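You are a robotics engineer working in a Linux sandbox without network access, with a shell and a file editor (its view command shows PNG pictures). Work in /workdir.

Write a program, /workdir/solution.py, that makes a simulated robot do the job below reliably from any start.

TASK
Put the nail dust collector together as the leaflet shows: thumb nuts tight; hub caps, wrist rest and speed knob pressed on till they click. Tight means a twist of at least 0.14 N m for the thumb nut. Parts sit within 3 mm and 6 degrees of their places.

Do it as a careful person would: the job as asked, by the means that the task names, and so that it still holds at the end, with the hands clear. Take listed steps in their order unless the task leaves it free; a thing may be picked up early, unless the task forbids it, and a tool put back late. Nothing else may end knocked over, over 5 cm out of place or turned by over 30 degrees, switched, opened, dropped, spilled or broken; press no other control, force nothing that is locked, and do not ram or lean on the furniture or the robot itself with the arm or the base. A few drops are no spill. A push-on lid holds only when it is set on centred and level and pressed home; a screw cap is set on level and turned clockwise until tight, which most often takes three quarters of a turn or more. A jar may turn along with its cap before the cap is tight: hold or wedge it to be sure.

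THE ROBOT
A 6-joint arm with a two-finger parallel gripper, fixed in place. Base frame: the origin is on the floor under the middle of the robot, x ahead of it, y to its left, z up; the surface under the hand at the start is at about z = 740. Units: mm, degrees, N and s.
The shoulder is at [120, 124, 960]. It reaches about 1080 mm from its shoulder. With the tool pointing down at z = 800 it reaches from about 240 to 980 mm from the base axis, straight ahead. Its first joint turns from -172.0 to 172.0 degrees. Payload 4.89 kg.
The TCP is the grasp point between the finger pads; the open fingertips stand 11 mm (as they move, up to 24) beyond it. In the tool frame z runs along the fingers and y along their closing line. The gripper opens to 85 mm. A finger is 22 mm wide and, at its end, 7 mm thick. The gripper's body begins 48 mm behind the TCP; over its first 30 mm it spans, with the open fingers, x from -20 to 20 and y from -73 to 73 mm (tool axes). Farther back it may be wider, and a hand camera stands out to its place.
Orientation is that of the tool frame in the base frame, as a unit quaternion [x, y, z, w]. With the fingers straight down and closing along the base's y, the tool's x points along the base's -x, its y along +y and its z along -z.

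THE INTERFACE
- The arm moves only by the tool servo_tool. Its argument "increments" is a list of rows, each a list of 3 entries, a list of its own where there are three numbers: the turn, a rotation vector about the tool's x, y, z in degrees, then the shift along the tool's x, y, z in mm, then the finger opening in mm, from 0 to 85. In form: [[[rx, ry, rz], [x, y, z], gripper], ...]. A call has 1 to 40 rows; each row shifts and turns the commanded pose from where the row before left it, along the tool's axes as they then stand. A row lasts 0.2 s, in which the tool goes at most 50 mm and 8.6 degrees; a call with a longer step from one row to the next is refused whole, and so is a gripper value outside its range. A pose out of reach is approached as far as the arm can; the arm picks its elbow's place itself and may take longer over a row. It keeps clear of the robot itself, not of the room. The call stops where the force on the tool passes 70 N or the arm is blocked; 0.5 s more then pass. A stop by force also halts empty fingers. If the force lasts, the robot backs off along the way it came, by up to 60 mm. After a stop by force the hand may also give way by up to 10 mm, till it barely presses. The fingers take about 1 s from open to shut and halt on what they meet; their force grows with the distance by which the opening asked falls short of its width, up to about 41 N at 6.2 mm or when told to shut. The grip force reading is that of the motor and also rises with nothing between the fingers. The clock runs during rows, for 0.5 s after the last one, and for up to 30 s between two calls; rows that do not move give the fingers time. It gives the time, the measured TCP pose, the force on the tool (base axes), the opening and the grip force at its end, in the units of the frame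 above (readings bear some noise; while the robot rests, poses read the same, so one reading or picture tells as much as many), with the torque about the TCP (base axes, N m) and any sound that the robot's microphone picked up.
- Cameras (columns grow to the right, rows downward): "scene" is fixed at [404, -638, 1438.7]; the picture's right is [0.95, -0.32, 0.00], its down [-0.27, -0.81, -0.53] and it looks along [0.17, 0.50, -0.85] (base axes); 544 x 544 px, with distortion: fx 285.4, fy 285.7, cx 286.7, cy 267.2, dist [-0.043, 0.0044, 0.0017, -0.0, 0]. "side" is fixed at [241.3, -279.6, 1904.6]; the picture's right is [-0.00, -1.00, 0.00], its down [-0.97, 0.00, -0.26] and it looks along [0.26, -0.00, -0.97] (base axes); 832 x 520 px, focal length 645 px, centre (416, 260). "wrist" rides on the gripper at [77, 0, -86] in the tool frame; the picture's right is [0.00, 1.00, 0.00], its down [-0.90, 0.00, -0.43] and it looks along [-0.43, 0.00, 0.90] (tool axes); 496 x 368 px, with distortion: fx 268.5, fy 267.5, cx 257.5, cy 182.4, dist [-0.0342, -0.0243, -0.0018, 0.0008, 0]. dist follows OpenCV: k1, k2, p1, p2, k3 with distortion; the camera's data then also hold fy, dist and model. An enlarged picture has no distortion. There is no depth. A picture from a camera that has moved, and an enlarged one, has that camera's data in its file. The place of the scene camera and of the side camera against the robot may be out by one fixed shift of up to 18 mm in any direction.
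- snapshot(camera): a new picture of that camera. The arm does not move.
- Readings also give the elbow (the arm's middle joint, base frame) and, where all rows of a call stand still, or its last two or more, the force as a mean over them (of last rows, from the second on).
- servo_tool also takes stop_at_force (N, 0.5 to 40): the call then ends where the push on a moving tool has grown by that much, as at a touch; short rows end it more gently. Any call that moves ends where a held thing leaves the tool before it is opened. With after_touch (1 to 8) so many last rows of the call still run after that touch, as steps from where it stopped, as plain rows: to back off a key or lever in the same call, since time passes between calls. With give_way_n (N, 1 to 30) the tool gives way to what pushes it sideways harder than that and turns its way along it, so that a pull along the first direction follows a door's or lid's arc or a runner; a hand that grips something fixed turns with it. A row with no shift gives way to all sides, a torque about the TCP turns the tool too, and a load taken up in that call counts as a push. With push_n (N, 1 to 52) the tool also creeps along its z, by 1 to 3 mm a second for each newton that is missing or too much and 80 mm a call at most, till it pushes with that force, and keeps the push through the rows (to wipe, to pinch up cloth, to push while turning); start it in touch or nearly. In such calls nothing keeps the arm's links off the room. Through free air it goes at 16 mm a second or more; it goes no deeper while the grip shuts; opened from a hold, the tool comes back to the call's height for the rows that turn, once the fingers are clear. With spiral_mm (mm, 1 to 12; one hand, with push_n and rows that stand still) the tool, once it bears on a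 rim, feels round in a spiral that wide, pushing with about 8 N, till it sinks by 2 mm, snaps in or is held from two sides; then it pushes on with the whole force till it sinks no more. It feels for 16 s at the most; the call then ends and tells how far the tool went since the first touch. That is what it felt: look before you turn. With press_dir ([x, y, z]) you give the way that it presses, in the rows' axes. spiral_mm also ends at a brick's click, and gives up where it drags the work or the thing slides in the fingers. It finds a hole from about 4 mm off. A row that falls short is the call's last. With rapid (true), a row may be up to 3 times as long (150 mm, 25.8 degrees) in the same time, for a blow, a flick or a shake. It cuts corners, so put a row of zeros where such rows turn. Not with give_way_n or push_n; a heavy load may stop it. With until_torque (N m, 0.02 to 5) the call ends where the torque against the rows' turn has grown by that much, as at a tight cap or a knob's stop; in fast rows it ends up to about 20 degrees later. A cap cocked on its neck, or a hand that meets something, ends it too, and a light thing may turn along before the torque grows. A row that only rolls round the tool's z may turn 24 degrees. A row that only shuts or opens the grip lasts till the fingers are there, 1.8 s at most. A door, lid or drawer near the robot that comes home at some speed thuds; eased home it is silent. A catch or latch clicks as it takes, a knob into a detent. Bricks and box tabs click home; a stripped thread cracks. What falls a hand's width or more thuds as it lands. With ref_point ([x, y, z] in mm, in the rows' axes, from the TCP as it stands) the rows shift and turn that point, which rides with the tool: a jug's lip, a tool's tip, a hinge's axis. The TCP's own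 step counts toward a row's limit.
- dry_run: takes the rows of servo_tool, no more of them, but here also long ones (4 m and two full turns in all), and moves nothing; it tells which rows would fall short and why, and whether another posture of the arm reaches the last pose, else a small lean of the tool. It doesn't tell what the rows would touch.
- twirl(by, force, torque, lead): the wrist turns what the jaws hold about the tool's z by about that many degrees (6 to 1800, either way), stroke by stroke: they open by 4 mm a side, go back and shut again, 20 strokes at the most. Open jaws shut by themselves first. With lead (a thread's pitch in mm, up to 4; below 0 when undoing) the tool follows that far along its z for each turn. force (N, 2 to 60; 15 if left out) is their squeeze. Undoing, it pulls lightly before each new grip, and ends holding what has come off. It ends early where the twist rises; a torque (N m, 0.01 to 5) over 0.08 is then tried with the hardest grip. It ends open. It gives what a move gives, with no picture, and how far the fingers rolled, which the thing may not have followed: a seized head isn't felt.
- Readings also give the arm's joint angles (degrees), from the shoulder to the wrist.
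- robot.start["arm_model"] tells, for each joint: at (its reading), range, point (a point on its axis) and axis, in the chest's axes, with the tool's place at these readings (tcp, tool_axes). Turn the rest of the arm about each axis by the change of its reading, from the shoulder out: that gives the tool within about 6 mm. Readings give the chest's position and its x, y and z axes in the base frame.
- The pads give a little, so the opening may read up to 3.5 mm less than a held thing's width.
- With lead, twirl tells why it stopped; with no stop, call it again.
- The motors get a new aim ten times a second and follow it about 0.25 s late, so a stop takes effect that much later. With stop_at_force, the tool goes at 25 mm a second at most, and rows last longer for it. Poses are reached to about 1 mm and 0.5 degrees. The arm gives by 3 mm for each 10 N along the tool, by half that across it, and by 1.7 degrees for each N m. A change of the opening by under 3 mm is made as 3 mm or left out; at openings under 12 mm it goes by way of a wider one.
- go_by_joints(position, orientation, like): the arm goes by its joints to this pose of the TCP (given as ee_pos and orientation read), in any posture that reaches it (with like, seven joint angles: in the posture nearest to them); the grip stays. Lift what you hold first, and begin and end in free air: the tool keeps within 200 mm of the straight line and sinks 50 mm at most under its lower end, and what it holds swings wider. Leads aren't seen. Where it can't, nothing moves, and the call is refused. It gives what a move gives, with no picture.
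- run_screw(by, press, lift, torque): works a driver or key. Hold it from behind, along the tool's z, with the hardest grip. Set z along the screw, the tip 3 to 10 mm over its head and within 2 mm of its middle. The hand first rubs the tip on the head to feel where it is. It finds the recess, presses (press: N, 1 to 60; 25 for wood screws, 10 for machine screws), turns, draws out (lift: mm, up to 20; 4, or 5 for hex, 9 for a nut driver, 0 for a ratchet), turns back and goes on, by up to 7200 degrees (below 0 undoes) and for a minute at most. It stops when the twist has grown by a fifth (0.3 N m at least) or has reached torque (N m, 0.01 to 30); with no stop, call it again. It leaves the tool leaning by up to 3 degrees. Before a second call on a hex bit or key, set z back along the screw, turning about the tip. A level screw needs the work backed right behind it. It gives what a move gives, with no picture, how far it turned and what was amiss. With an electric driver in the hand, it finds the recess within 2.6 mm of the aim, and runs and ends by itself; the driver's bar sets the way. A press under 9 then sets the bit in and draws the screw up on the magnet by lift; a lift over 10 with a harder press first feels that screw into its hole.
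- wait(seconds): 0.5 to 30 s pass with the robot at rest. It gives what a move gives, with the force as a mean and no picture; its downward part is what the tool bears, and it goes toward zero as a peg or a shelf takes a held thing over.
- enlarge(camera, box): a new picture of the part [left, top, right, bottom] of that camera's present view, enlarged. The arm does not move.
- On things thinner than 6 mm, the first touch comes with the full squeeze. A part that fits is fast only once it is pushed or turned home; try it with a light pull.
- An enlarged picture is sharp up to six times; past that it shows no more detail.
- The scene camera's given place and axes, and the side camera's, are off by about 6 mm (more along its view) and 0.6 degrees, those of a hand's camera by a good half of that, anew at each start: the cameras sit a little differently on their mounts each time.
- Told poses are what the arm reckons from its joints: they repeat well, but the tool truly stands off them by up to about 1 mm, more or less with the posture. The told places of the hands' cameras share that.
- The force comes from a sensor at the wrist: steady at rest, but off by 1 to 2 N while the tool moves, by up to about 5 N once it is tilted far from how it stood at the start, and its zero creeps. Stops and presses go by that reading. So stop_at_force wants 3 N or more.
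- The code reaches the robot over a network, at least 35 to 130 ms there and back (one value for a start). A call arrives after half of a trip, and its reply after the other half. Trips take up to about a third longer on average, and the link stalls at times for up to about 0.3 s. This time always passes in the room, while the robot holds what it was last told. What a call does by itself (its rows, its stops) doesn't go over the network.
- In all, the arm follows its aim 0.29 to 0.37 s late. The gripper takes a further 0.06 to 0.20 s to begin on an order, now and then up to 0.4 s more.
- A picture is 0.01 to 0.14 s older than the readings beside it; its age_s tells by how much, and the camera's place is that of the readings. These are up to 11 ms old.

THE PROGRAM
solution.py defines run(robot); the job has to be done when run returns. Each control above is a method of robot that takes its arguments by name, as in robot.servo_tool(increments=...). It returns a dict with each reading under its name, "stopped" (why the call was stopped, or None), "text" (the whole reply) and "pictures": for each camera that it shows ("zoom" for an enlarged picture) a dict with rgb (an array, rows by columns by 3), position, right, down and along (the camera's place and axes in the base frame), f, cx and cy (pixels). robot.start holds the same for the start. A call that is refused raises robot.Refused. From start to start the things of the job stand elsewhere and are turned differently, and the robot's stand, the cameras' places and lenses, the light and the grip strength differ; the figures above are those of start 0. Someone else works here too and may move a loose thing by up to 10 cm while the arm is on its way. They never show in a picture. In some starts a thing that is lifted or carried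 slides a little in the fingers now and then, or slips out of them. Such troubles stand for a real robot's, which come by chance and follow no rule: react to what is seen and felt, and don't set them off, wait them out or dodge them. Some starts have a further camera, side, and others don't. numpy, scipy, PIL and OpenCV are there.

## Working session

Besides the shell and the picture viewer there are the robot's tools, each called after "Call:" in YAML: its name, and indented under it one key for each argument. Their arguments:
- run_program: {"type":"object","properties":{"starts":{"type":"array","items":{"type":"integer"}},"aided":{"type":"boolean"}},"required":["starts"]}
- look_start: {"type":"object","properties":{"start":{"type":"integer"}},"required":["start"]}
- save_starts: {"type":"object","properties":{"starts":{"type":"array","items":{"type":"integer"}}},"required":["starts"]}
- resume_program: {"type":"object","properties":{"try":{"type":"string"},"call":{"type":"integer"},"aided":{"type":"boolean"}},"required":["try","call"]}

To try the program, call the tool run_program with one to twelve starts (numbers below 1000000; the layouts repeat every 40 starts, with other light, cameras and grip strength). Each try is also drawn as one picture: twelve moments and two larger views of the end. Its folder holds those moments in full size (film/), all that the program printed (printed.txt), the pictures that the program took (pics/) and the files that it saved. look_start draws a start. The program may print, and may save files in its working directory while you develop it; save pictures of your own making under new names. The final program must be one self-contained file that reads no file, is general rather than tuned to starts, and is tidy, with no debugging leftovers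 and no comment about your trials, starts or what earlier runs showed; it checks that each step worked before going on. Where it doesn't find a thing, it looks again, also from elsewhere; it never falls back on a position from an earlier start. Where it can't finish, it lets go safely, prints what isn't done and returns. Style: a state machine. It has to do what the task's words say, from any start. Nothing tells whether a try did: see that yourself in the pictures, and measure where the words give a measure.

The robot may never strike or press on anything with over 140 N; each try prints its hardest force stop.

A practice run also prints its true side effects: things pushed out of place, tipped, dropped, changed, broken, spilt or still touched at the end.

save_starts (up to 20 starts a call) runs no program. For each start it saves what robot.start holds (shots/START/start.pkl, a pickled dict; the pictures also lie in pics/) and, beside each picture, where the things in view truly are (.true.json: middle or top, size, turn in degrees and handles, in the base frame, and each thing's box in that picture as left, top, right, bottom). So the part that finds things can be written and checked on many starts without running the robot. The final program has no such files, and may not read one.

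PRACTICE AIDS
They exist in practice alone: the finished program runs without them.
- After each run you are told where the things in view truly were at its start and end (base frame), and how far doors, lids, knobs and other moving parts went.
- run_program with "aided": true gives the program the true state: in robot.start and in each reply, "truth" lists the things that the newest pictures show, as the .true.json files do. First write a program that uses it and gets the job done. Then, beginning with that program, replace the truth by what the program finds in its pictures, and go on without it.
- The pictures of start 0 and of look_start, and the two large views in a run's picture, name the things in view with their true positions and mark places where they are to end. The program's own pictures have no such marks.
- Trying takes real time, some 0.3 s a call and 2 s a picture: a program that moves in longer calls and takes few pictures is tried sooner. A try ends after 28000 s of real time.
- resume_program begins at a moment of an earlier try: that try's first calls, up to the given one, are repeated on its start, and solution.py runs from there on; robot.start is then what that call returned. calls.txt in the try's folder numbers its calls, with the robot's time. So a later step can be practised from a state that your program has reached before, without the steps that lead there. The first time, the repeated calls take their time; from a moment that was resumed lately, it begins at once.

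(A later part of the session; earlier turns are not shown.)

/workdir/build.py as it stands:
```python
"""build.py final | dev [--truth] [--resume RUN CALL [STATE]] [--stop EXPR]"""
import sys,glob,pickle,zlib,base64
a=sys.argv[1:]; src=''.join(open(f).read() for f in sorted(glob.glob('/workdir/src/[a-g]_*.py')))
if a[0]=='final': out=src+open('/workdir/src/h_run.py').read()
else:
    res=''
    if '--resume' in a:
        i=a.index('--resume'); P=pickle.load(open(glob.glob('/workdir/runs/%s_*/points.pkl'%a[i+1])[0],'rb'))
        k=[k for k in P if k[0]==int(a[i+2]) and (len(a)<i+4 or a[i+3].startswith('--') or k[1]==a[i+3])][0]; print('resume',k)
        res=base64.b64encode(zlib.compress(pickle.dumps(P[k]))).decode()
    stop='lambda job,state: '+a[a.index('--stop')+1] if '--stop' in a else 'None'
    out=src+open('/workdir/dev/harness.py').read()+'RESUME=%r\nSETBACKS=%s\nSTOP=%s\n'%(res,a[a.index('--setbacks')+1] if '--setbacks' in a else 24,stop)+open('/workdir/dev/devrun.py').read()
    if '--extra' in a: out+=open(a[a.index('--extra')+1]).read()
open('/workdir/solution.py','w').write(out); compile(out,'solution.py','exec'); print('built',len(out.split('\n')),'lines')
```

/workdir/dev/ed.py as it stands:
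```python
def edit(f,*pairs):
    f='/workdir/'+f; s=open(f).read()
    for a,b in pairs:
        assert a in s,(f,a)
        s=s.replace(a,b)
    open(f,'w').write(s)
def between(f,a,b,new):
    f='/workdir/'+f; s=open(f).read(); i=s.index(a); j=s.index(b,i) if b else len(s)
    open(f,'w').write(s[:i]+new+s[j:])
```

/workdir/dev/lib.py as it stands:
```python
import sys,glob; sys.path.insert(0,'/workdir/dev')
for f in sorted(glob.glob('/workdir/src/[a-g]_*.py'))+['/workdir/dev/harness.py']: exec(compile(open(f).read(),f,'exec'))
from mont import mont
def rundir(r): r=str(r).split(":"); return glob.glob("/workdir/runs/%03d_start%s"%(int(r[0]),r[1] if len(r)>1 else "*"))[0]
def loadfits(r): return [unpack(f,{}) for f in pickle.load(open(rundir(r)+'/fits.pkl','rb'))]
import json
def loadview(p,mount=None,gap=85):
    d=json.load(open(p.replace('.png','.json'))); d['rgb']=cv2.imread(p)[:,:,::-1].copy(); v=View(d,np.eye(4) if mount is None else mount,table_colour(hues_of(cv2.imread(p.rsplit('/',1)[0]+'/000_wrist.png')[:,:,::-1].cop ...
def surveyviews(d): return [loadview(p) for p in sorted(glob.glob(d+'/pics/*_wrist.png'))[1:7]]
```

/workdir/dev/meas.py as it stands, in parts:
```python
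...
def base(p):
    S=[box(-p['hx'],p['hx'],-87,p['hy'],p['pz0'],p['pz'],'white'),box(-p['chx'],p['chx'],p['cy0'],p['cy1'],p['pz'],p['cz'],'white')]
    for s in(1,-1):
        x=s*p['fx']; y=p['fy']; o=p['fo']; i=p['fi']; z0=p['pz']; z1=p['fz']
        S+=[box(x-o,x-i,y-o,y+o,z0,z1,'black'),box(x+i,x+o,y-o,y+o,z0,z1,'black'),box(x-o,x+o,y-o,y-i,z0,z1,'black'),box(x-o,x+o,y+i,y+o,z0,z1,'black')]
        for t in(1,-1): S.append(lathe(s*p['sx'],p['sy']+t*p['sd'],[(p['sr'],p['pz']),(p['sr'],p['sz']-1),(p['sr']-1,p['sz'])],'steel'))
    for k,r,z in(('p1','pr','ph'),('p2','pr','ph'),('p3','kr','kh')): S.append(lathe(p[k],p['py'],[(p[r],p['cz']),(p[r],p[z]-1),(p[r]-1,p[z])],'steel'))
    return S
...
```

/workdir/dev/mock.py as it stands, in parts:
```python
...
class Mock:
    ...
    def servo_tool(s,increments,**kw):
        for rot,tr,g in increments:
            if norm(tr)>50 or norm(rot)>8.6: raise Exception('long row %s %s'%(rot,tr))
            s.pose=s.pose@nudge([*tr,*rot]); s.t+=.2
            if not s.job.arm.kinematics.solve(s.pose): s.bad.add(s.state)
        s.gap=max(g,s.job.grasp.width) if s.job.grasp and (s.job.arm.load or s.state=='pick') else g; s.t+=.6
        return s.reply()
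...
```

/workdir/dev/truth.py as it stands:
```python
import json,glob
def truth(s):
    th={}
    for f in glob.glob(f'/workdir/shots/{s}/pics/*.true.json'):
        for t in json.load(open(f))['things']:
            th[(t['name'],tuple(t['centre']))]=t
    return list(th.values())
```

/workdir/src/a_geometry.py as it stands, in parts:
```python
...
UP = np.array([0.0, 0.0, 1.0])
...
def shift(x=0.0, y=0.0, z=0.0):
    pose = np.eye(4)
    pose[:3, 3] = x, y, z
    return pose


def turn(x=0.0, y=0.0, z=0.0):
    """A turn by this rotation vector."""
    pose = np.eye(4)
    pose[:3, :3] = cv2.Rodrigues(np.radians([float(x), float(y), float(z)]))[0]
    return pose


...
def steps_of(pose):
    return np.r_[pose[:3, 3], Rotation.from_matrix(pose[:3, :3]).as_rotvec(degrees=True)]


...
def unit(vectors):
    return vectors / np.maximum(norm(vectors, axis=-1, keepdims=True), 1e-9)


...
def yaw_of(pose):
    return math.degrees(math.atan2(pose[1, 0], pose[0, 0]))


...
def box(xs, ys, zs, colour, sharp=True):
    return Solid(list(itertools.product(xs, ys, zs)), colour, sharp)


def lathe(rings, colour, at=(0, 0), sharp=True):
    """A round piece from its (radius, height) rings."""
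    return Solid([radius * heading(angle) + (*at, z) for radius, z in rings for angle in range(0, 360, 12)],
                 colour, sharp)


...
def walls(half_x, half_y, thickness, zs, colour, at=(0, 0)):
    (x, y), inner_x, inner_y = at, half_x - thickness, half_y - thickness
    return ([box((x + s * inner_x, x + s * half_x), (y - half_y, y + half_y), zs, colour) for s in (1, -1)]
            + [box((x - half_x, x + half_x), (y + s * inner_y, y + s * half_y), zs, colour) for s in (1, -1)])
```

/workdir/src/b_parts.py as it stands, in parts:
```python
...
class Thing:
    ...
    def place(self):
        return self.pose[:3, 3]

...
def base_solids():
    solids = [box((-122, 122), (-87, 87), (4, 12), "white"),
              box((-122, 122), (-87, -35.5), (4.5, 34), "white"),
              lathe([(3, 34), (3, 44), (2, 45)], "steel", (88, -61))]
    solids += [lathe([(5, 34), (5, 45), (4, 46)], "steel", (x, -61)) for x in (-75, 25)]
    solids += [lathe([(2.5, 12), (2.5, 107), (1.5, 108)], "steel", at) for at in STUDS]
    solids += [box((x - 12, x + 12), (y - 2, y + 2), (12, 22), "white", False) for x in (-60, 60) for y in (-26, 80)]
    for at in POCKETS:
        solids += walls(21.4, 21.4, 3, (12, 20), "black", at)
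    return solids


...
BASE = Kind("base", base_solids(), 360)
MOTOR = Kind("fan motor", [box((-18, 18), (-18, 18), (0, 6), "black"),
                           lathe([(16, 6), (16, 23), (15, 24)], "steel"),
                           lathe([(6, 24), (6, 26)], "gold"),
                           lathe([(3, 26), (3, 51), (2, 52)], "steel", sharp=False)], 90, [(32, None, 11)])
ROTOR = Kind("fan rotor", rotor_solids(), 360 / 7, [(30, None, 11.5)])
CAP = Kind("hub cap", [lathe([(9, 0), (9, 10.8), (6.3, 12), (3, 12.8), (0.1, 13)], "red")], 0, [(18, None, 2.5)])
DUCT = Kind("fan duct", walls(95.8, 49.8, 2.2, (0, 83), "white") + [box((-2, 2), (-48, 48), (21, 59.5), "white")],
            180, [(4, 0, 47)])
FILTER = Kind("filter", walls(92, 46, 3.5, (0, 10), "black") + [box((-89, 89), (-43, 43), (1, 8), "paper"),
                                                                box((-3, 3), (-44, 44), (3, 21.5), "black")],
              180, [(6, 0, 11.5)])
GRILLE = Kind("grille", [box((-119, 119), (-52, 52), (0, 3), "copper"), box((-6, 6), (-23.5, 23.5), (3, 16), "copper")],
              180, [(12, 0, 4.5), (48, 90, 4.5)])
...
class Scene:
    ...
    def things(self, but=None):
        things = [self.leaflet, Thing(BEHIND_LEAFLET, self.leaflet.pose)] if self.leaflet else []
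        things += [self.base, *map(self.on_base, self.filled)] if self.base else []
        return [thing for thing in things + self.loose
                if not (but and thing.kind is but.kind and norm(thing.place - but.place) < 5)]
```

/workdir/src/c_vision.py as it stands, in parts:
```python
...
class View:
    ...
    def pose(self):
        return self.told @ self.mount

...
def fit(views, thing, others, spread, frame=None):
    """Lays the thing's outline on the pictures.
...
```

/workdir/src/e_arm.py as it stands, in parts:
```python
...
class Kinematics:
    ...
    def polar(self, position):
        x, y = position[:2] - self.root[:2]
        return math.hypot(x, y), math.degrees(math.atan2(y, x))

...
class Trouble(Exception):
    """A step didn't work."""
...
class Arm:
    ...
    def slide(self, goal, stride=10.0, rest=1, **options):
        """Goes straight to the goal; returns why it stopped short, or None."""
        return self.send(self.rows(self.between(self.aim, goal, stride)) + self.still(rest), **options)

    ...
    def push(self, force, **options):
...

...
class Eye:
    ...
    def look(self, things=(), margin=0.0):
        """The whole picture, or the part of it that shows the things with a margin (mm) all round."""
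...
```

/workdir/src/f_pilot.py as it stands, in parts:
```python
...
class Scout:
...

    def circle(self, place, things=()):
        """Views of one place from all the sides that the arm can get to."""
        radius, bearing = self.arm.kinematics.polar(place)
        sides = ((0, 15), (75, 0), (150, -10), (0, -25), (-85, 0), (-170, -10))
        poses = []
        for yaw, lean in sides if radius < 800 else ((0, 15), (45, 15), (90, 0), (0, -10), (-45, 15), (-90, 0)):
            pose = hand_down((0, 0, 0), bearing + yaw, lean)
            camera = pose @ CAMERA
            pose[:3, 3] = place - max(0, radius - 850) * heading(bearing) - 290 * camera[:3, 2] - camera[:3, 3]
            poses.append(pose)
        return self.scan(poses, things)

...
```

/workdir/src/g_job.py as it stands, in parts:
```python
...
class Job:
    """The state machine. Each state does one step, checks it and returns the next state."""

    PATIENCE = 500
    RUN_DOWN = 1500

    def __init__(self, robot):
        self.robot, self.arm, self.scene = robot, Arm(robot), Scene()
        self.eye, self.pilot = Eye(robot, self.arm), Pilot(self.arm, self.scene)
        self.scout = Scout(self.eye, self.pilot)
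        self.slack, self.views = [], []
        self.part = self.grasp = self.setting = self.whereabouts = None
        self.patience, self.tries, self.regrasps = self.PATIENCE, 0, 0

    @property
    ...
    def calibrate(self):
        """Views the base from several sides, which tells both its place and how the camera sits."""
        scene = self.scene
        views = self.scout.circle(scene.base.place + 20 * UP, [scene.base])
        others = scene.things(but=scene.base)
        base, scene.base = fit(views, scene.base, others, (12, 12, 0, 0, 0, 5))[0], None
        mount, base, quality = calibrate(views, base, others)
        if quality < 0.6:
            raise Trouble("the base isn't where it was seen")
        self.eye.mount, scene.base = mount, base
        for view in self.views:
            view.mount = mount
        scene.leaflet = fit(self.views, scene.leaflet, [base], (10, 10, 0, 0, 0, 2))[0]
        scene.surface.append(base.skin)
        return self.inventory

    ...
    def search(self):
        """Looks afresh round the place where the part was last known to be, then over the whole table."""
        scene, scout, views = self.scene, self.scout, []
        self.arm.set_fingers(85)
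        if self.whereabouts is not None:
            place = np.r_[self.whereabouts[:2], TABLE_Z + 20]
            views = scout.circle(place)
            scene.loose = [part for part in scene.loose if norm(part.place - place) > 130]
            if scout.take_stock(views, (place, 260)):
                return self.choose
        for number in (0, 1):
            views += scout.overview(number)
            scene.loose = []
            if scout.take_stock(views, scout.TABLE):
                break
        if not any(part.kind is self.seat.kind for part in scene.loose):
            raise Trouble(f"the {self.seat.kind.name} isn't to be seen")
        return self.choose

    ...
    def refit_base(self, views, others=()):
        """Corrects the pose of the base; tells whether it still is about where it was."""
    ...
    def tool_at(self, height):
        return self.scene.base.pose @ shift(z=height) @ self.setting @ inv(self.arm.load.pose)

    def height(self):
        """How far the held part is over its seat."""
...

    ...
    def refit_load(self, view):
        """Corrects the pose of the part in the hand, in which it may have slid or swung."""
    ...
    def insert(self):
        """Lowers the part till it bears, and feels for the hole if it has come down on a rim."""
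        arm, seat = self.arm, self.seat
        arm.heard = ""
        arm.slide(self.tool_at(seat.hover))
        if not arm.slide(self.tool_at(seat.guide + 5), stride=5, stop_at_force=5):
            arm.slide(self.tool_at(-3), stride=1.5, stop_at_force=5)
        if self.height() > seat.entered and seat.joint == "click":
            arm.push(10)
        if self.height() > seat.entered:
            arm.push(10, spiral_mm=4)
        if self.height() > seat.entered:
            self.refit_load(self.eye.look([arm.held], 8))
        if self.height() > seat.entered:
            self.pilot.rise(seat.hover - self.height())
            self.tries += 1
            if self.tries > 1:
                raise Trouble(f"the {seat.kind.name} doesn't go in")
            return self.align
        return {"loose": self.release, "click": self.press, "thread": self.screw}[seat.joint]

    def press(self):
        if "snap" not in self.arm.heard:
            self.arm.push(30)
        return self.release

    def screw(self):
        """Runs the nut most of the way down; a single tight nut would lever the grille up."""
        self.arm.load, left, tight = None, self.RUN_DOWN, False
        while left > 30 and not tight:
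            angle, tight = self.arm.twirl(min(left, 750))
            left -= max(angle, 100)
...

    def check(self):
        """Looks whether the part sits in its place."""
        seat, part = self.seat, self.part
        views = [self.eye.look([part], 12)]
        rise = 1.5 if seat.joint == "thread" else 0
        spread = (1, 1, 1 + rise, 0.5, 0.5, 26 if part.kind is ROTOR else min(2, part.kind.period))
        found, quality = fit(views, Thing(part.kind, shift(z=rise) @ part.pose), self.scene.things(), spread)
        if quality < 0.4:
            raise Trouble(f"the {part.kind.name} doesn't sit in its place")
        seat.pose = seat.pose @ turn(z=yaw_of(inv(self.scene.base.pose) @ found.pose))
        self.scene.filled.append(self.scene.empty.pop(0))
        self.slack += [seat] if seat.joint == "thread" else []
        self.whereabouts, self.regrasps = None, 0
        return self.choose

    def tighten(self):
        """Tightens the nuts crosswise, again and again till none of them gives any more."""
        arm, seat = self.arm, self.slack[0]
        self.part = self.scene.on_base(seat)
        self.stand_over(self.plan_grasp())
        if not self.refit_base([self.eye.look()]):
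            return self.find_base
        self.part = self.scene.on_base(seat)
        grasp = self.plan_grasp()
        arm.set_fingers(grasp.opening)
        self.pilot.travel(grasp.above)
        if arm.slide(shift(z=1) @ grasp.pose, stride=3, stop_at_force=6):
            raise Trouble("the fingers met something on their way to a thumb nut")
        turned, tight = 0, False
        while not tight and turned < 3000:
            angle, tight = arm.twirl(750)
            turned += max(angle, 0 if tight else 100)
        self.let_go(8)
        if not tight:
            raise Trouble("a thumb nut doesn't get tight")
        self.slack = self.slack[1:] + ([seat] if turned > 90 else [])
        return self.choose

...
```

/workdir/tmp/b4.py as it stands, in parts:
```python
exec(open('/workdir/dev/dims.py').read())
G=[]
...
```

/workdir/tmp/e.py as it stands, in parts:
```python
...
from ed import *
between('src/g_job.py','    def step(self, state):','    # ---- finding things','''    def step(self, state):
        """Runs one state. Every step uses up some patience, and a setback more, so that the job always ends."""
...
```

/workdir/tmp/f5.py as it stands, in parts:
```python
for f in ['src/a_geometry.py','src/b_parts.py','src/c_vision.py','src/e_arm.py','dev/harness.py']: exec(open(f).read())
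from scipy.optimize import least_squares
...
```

View /workdir/tmp/a.png

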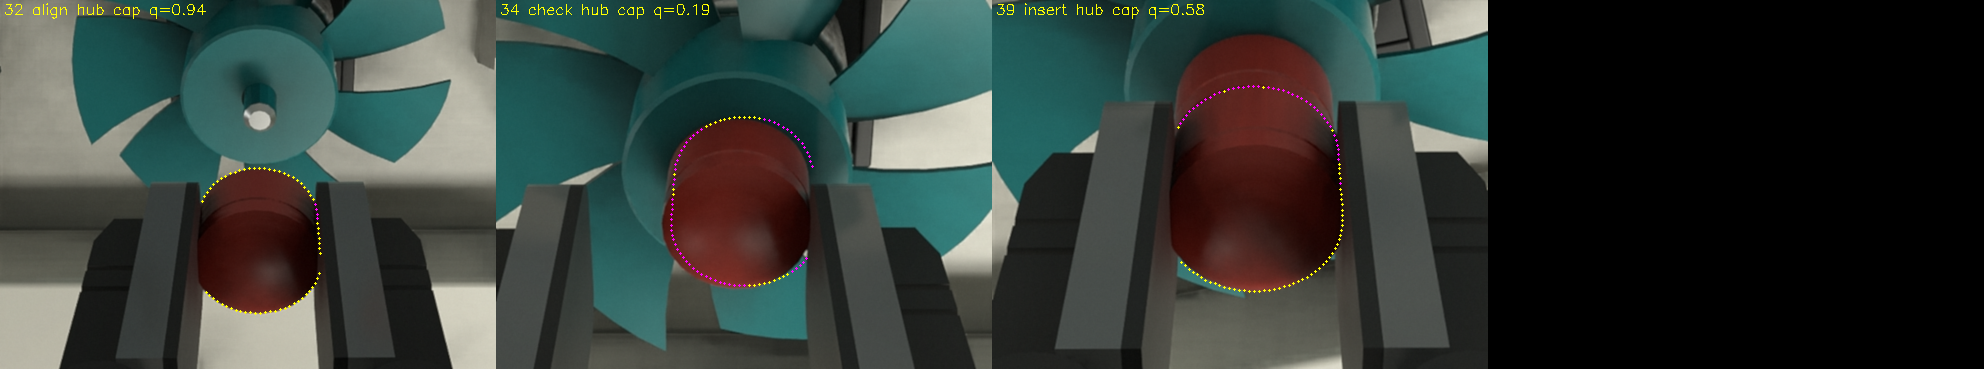

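```bash
cd /workdir; cat > tmp/e1.py <<'E'
import sys; sys.path.insert(0,'/workdir/dev')
from ed import *
edit('src/b_parts.py',
('box((-122, 122), (-87, 87), (4, 12), "white"),\n              box((-122, 122), (-87, -35.5), (4.5, 34), "white")','box((-122, 122), (-87, 87), (5, 12), "white"),\n              box((-122, 122), (-87, -35.5), (5.5, 34), "white")'),
('walls(95.8, 49.8, 2.2, (0, 83), "white")','walls(96, 50, 2.8, (0, 83), "white")'),
('''walls(92, 46, 3.5, (0, 10), "black") + [box((-89, 89), (-43, 43), (1, 8), "paper"),
                                                                box((-3, 3), (-44, 44), (3, 21.5), "black")],''','''walls(92, 46, 4, (0, 10), "black") + [box((-89, 89), (-43, 43), (1, 8), "paper"),
                                                              box((-3, 3), (-41, 41), (3, 22), "black")],'''),
('box((-119, 119), (-52, 52), (0, 3), "copper")','box((-119.5, 119.5), (-52.2, 52.2), (0, 3), "copper")'),
('''box((-18, 18), (-18, 18), (0, 6), "black"),
                           lathe([(16, 6), (16, 23), (15, 24)], "steel"),
                           lathe([(6, 24), (6, 26)], "gold"),''','''box((-18, 18), (-18, 18), (0, 6.5), "black"),
                           lathe([(16, 6.5), (16, 22.5), (15, 23.5)], "steel"),
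                           lathe([(6, 23.5), (6, 25.5)], "gold"),'''),
('lathe([(3, 26), (3, 51), (2, 52)], "steel", sharp=False)','lathe([(3, 25.5), (3, 51), (2, 52)], "steel", sharp=False)'))
edit('src/f_pilot.py',
('''    def circle(self, place, things=()):
        """Views of one place from all the sides that the arm can get to."""
        radius, bearing = self.arm.kinematics.polar(place)
        sides = ((0, 15), (75, 0), (150, -10), (0, -25), (-85, 0), (-170, -10))
        poses = []
        for yaw, lean in sides if radius < 800 else ((0, 15), (45, 15), (90, 0), (0, -10), (-45, 15), (-90, 0)):
''','''    def circle(self, place, things=(), distances=(290,)):
        """Views of one place from all the sides that the arm can get to, from these distances in turn."""
        radius, bearing = self.arm.kinematics.polar(place)
        sides = (((0, 15), (75, 0), (150, -10), (0, -25), (-85, 0), (-170, -10)) if radius < 800 else
                 ((0, 15), (45, 15), (90, 0), (0, -10), (-45, 15), (-90, 0)))
        poses = []
        for (yaw, lean), distance in zip(sides, itertools.cycle(distances)):
'''),
('- 290 * camera[:3, 2]','- distance * camera[:3, 2]'))
edit('src/g_job.py',
('self.scout.circle(scene.base.place + 20 * UP, [scene.base])','self.scout.circle(scene.base.place + 20 * UP, [scene.base], (320, 235))'),
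('''    RUN_DOWN = 1500
''','''    RUN_DOWN = 1500
    PARALLAX = shift(x=-1.0)
'''),
('''        return self.scene.base.pose @ shift(z=height) @ self.setting @ inv(self.arm.load.pose)
''','''        """The pose of the tool that holds the part this far over its seat."""
        return self.scene.base.pose @ shift(z=height) @ self.setting @ inv(self.arm.load.pose) @ self.PARALLAX
'''),
('''        if self.height() > seat.entered:
            self.refit_load(self.eye.look([arm.held], 8))
        if self.height() > seat.entered:
''','''        if self.height() > seat.entered or self.height() < -2.3:
            self.refit_load(self.eye.look([arm.held], 8))
        if self.height() > seat.entered or self.height() < -2.3:
'''),
('''    def press(self):
        if "snap" not in self.arm.heard:
            self.arm.push(30)
        return self.release
''','''    def press(self):
        """Brings a part that has wandered back over its seat, and presses it on."""
        arm = self.arm
        aside = (arm.pose - self.tool_at(self.height()))[:3, 3]
        if norm(aside) > 1.5:
            arm.slide(shift(*(unit(aside) - aside)) @ arm.pose, stride=1.5)
        if "snap" not in arm.heard:
            arm.push(30)
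        return self.release
'''))
between('src/g_job.py','    def check(self):','    def tighten(self):','''    def check(self):
        """Looks whether the part sits in its place."""
        near = self.eye.look([self.part], 12)
        if not (self.refit_base([self.eye.look(), near], [self.part]) and self.book([near])):
            raise Trouble(f"the {self.seat.kind.name} doesn't sit in its place")
        return self.choose

    def book(self, views):
        """Counts the seat as filled if the views show its part in it; tells whether they do."""
        scene, seat, kind = self.scene, self.seat, self.seat.kind
        rise = 3 if seat.joint == "thread" else 0
        due = Thing(kind, scene.base.pose @ shift(z=rise) @ self.setting)
        for play in (1, 3):
            spread = (play, play, play + rise / 2, play, play, 26 if kind is ROTOR else min(2, kind.period))
            found, quality = fit(views, due, scene.things(), spread)
            off = steps_of(inv(due.pose) @ found.pose)
            if quality > 0.5 and norm(off[:3]) < 3.5 and norm(off[3:5]) < 5:
                seat.pose = seat.pose @ turn(z=yaw_of(inv(scene.base.pose) @ found.pose))
                scene.filled.append(scene.empty.pop(0))
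                self.slack += [seat] if seat.joint == "thread" else []
                self.whereabouts, self.regrasps = None, 0
                return True
        return False

''')
E
python tmp/e1.py; cat dev/ed.py; sed -n '/def check/,/def tighten/p' src/g_job.py | tail -8
```

```text
def edit(f,*pairs):
    f='/workdir/'+f; s=open(f).read()
    for a,b in pairs:
        assert a in s,(f,a)
        s=s.replace(a,b)
    open(f,'w').write(s)
def between(f,a,b,new):
    f='/workdir/'+f; s=open(f).read(); i=s.index(a); j=s.index(b,i) if b else len(s)
    open(f,'w').write(s[:i]+new+s[j:])
                seat.pose = seat.pose @ turn(z=yaw_of(inv(scene.base.pose) @ found.pose))
                scene.filled.append(scene.empty.pop(0))
                self.slack += [seat] if seat.joint == "thread" else []
                self.whereabouts, self.regrasps = None, 0
                return True
        return False

    def tighten(self):
```

```bash
cd /workdir; cat > tmp/e1.py <<'E'
import sys; sys.path.insert(0,'/workdir/dev')
from ed import *
edit('src/g_job.py',
('''            views = scout.circle(place)
''','''            views = scout.circle(place)
            if self.setting is not None and self.refit_base(views) and self.book(views):
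                return self.choose
'''),
('self.whereabouts, self.regrasps = None, 0','self.whereabouts, self.setting, self.regrasps = None, None, 0'))
E
python tmp/e1.py; python dev/mock.py 3 2>&1 | tail -3; python build.py dev --setbacks 3
```

```text
insert: the fan motor doesn't go in
3 0 left 15 t=75 cpu 1 (0.5, 'locate') [] 
built 1636 lines
```

```bash
cd /workdir; python - <<'E'
import sys; sys.path.insert(0,'/workdir/dev')
from ed import *
edit('dev/mock.py',("        s.gap=max(g,","        if s.state=='insert' and s.job.arm.load: s.pose[2,3]=max(s.pose[2,3],s.job.tool_at(0)[2,3])\n        s.gap=max(g,"))
E
python dev/mock.py 3 2>&1 | tail -3
```

```text
3 0 left 0 t=1058 cpu 19 (1.2, 'locate') ['grille lean 30 w12'] 
```

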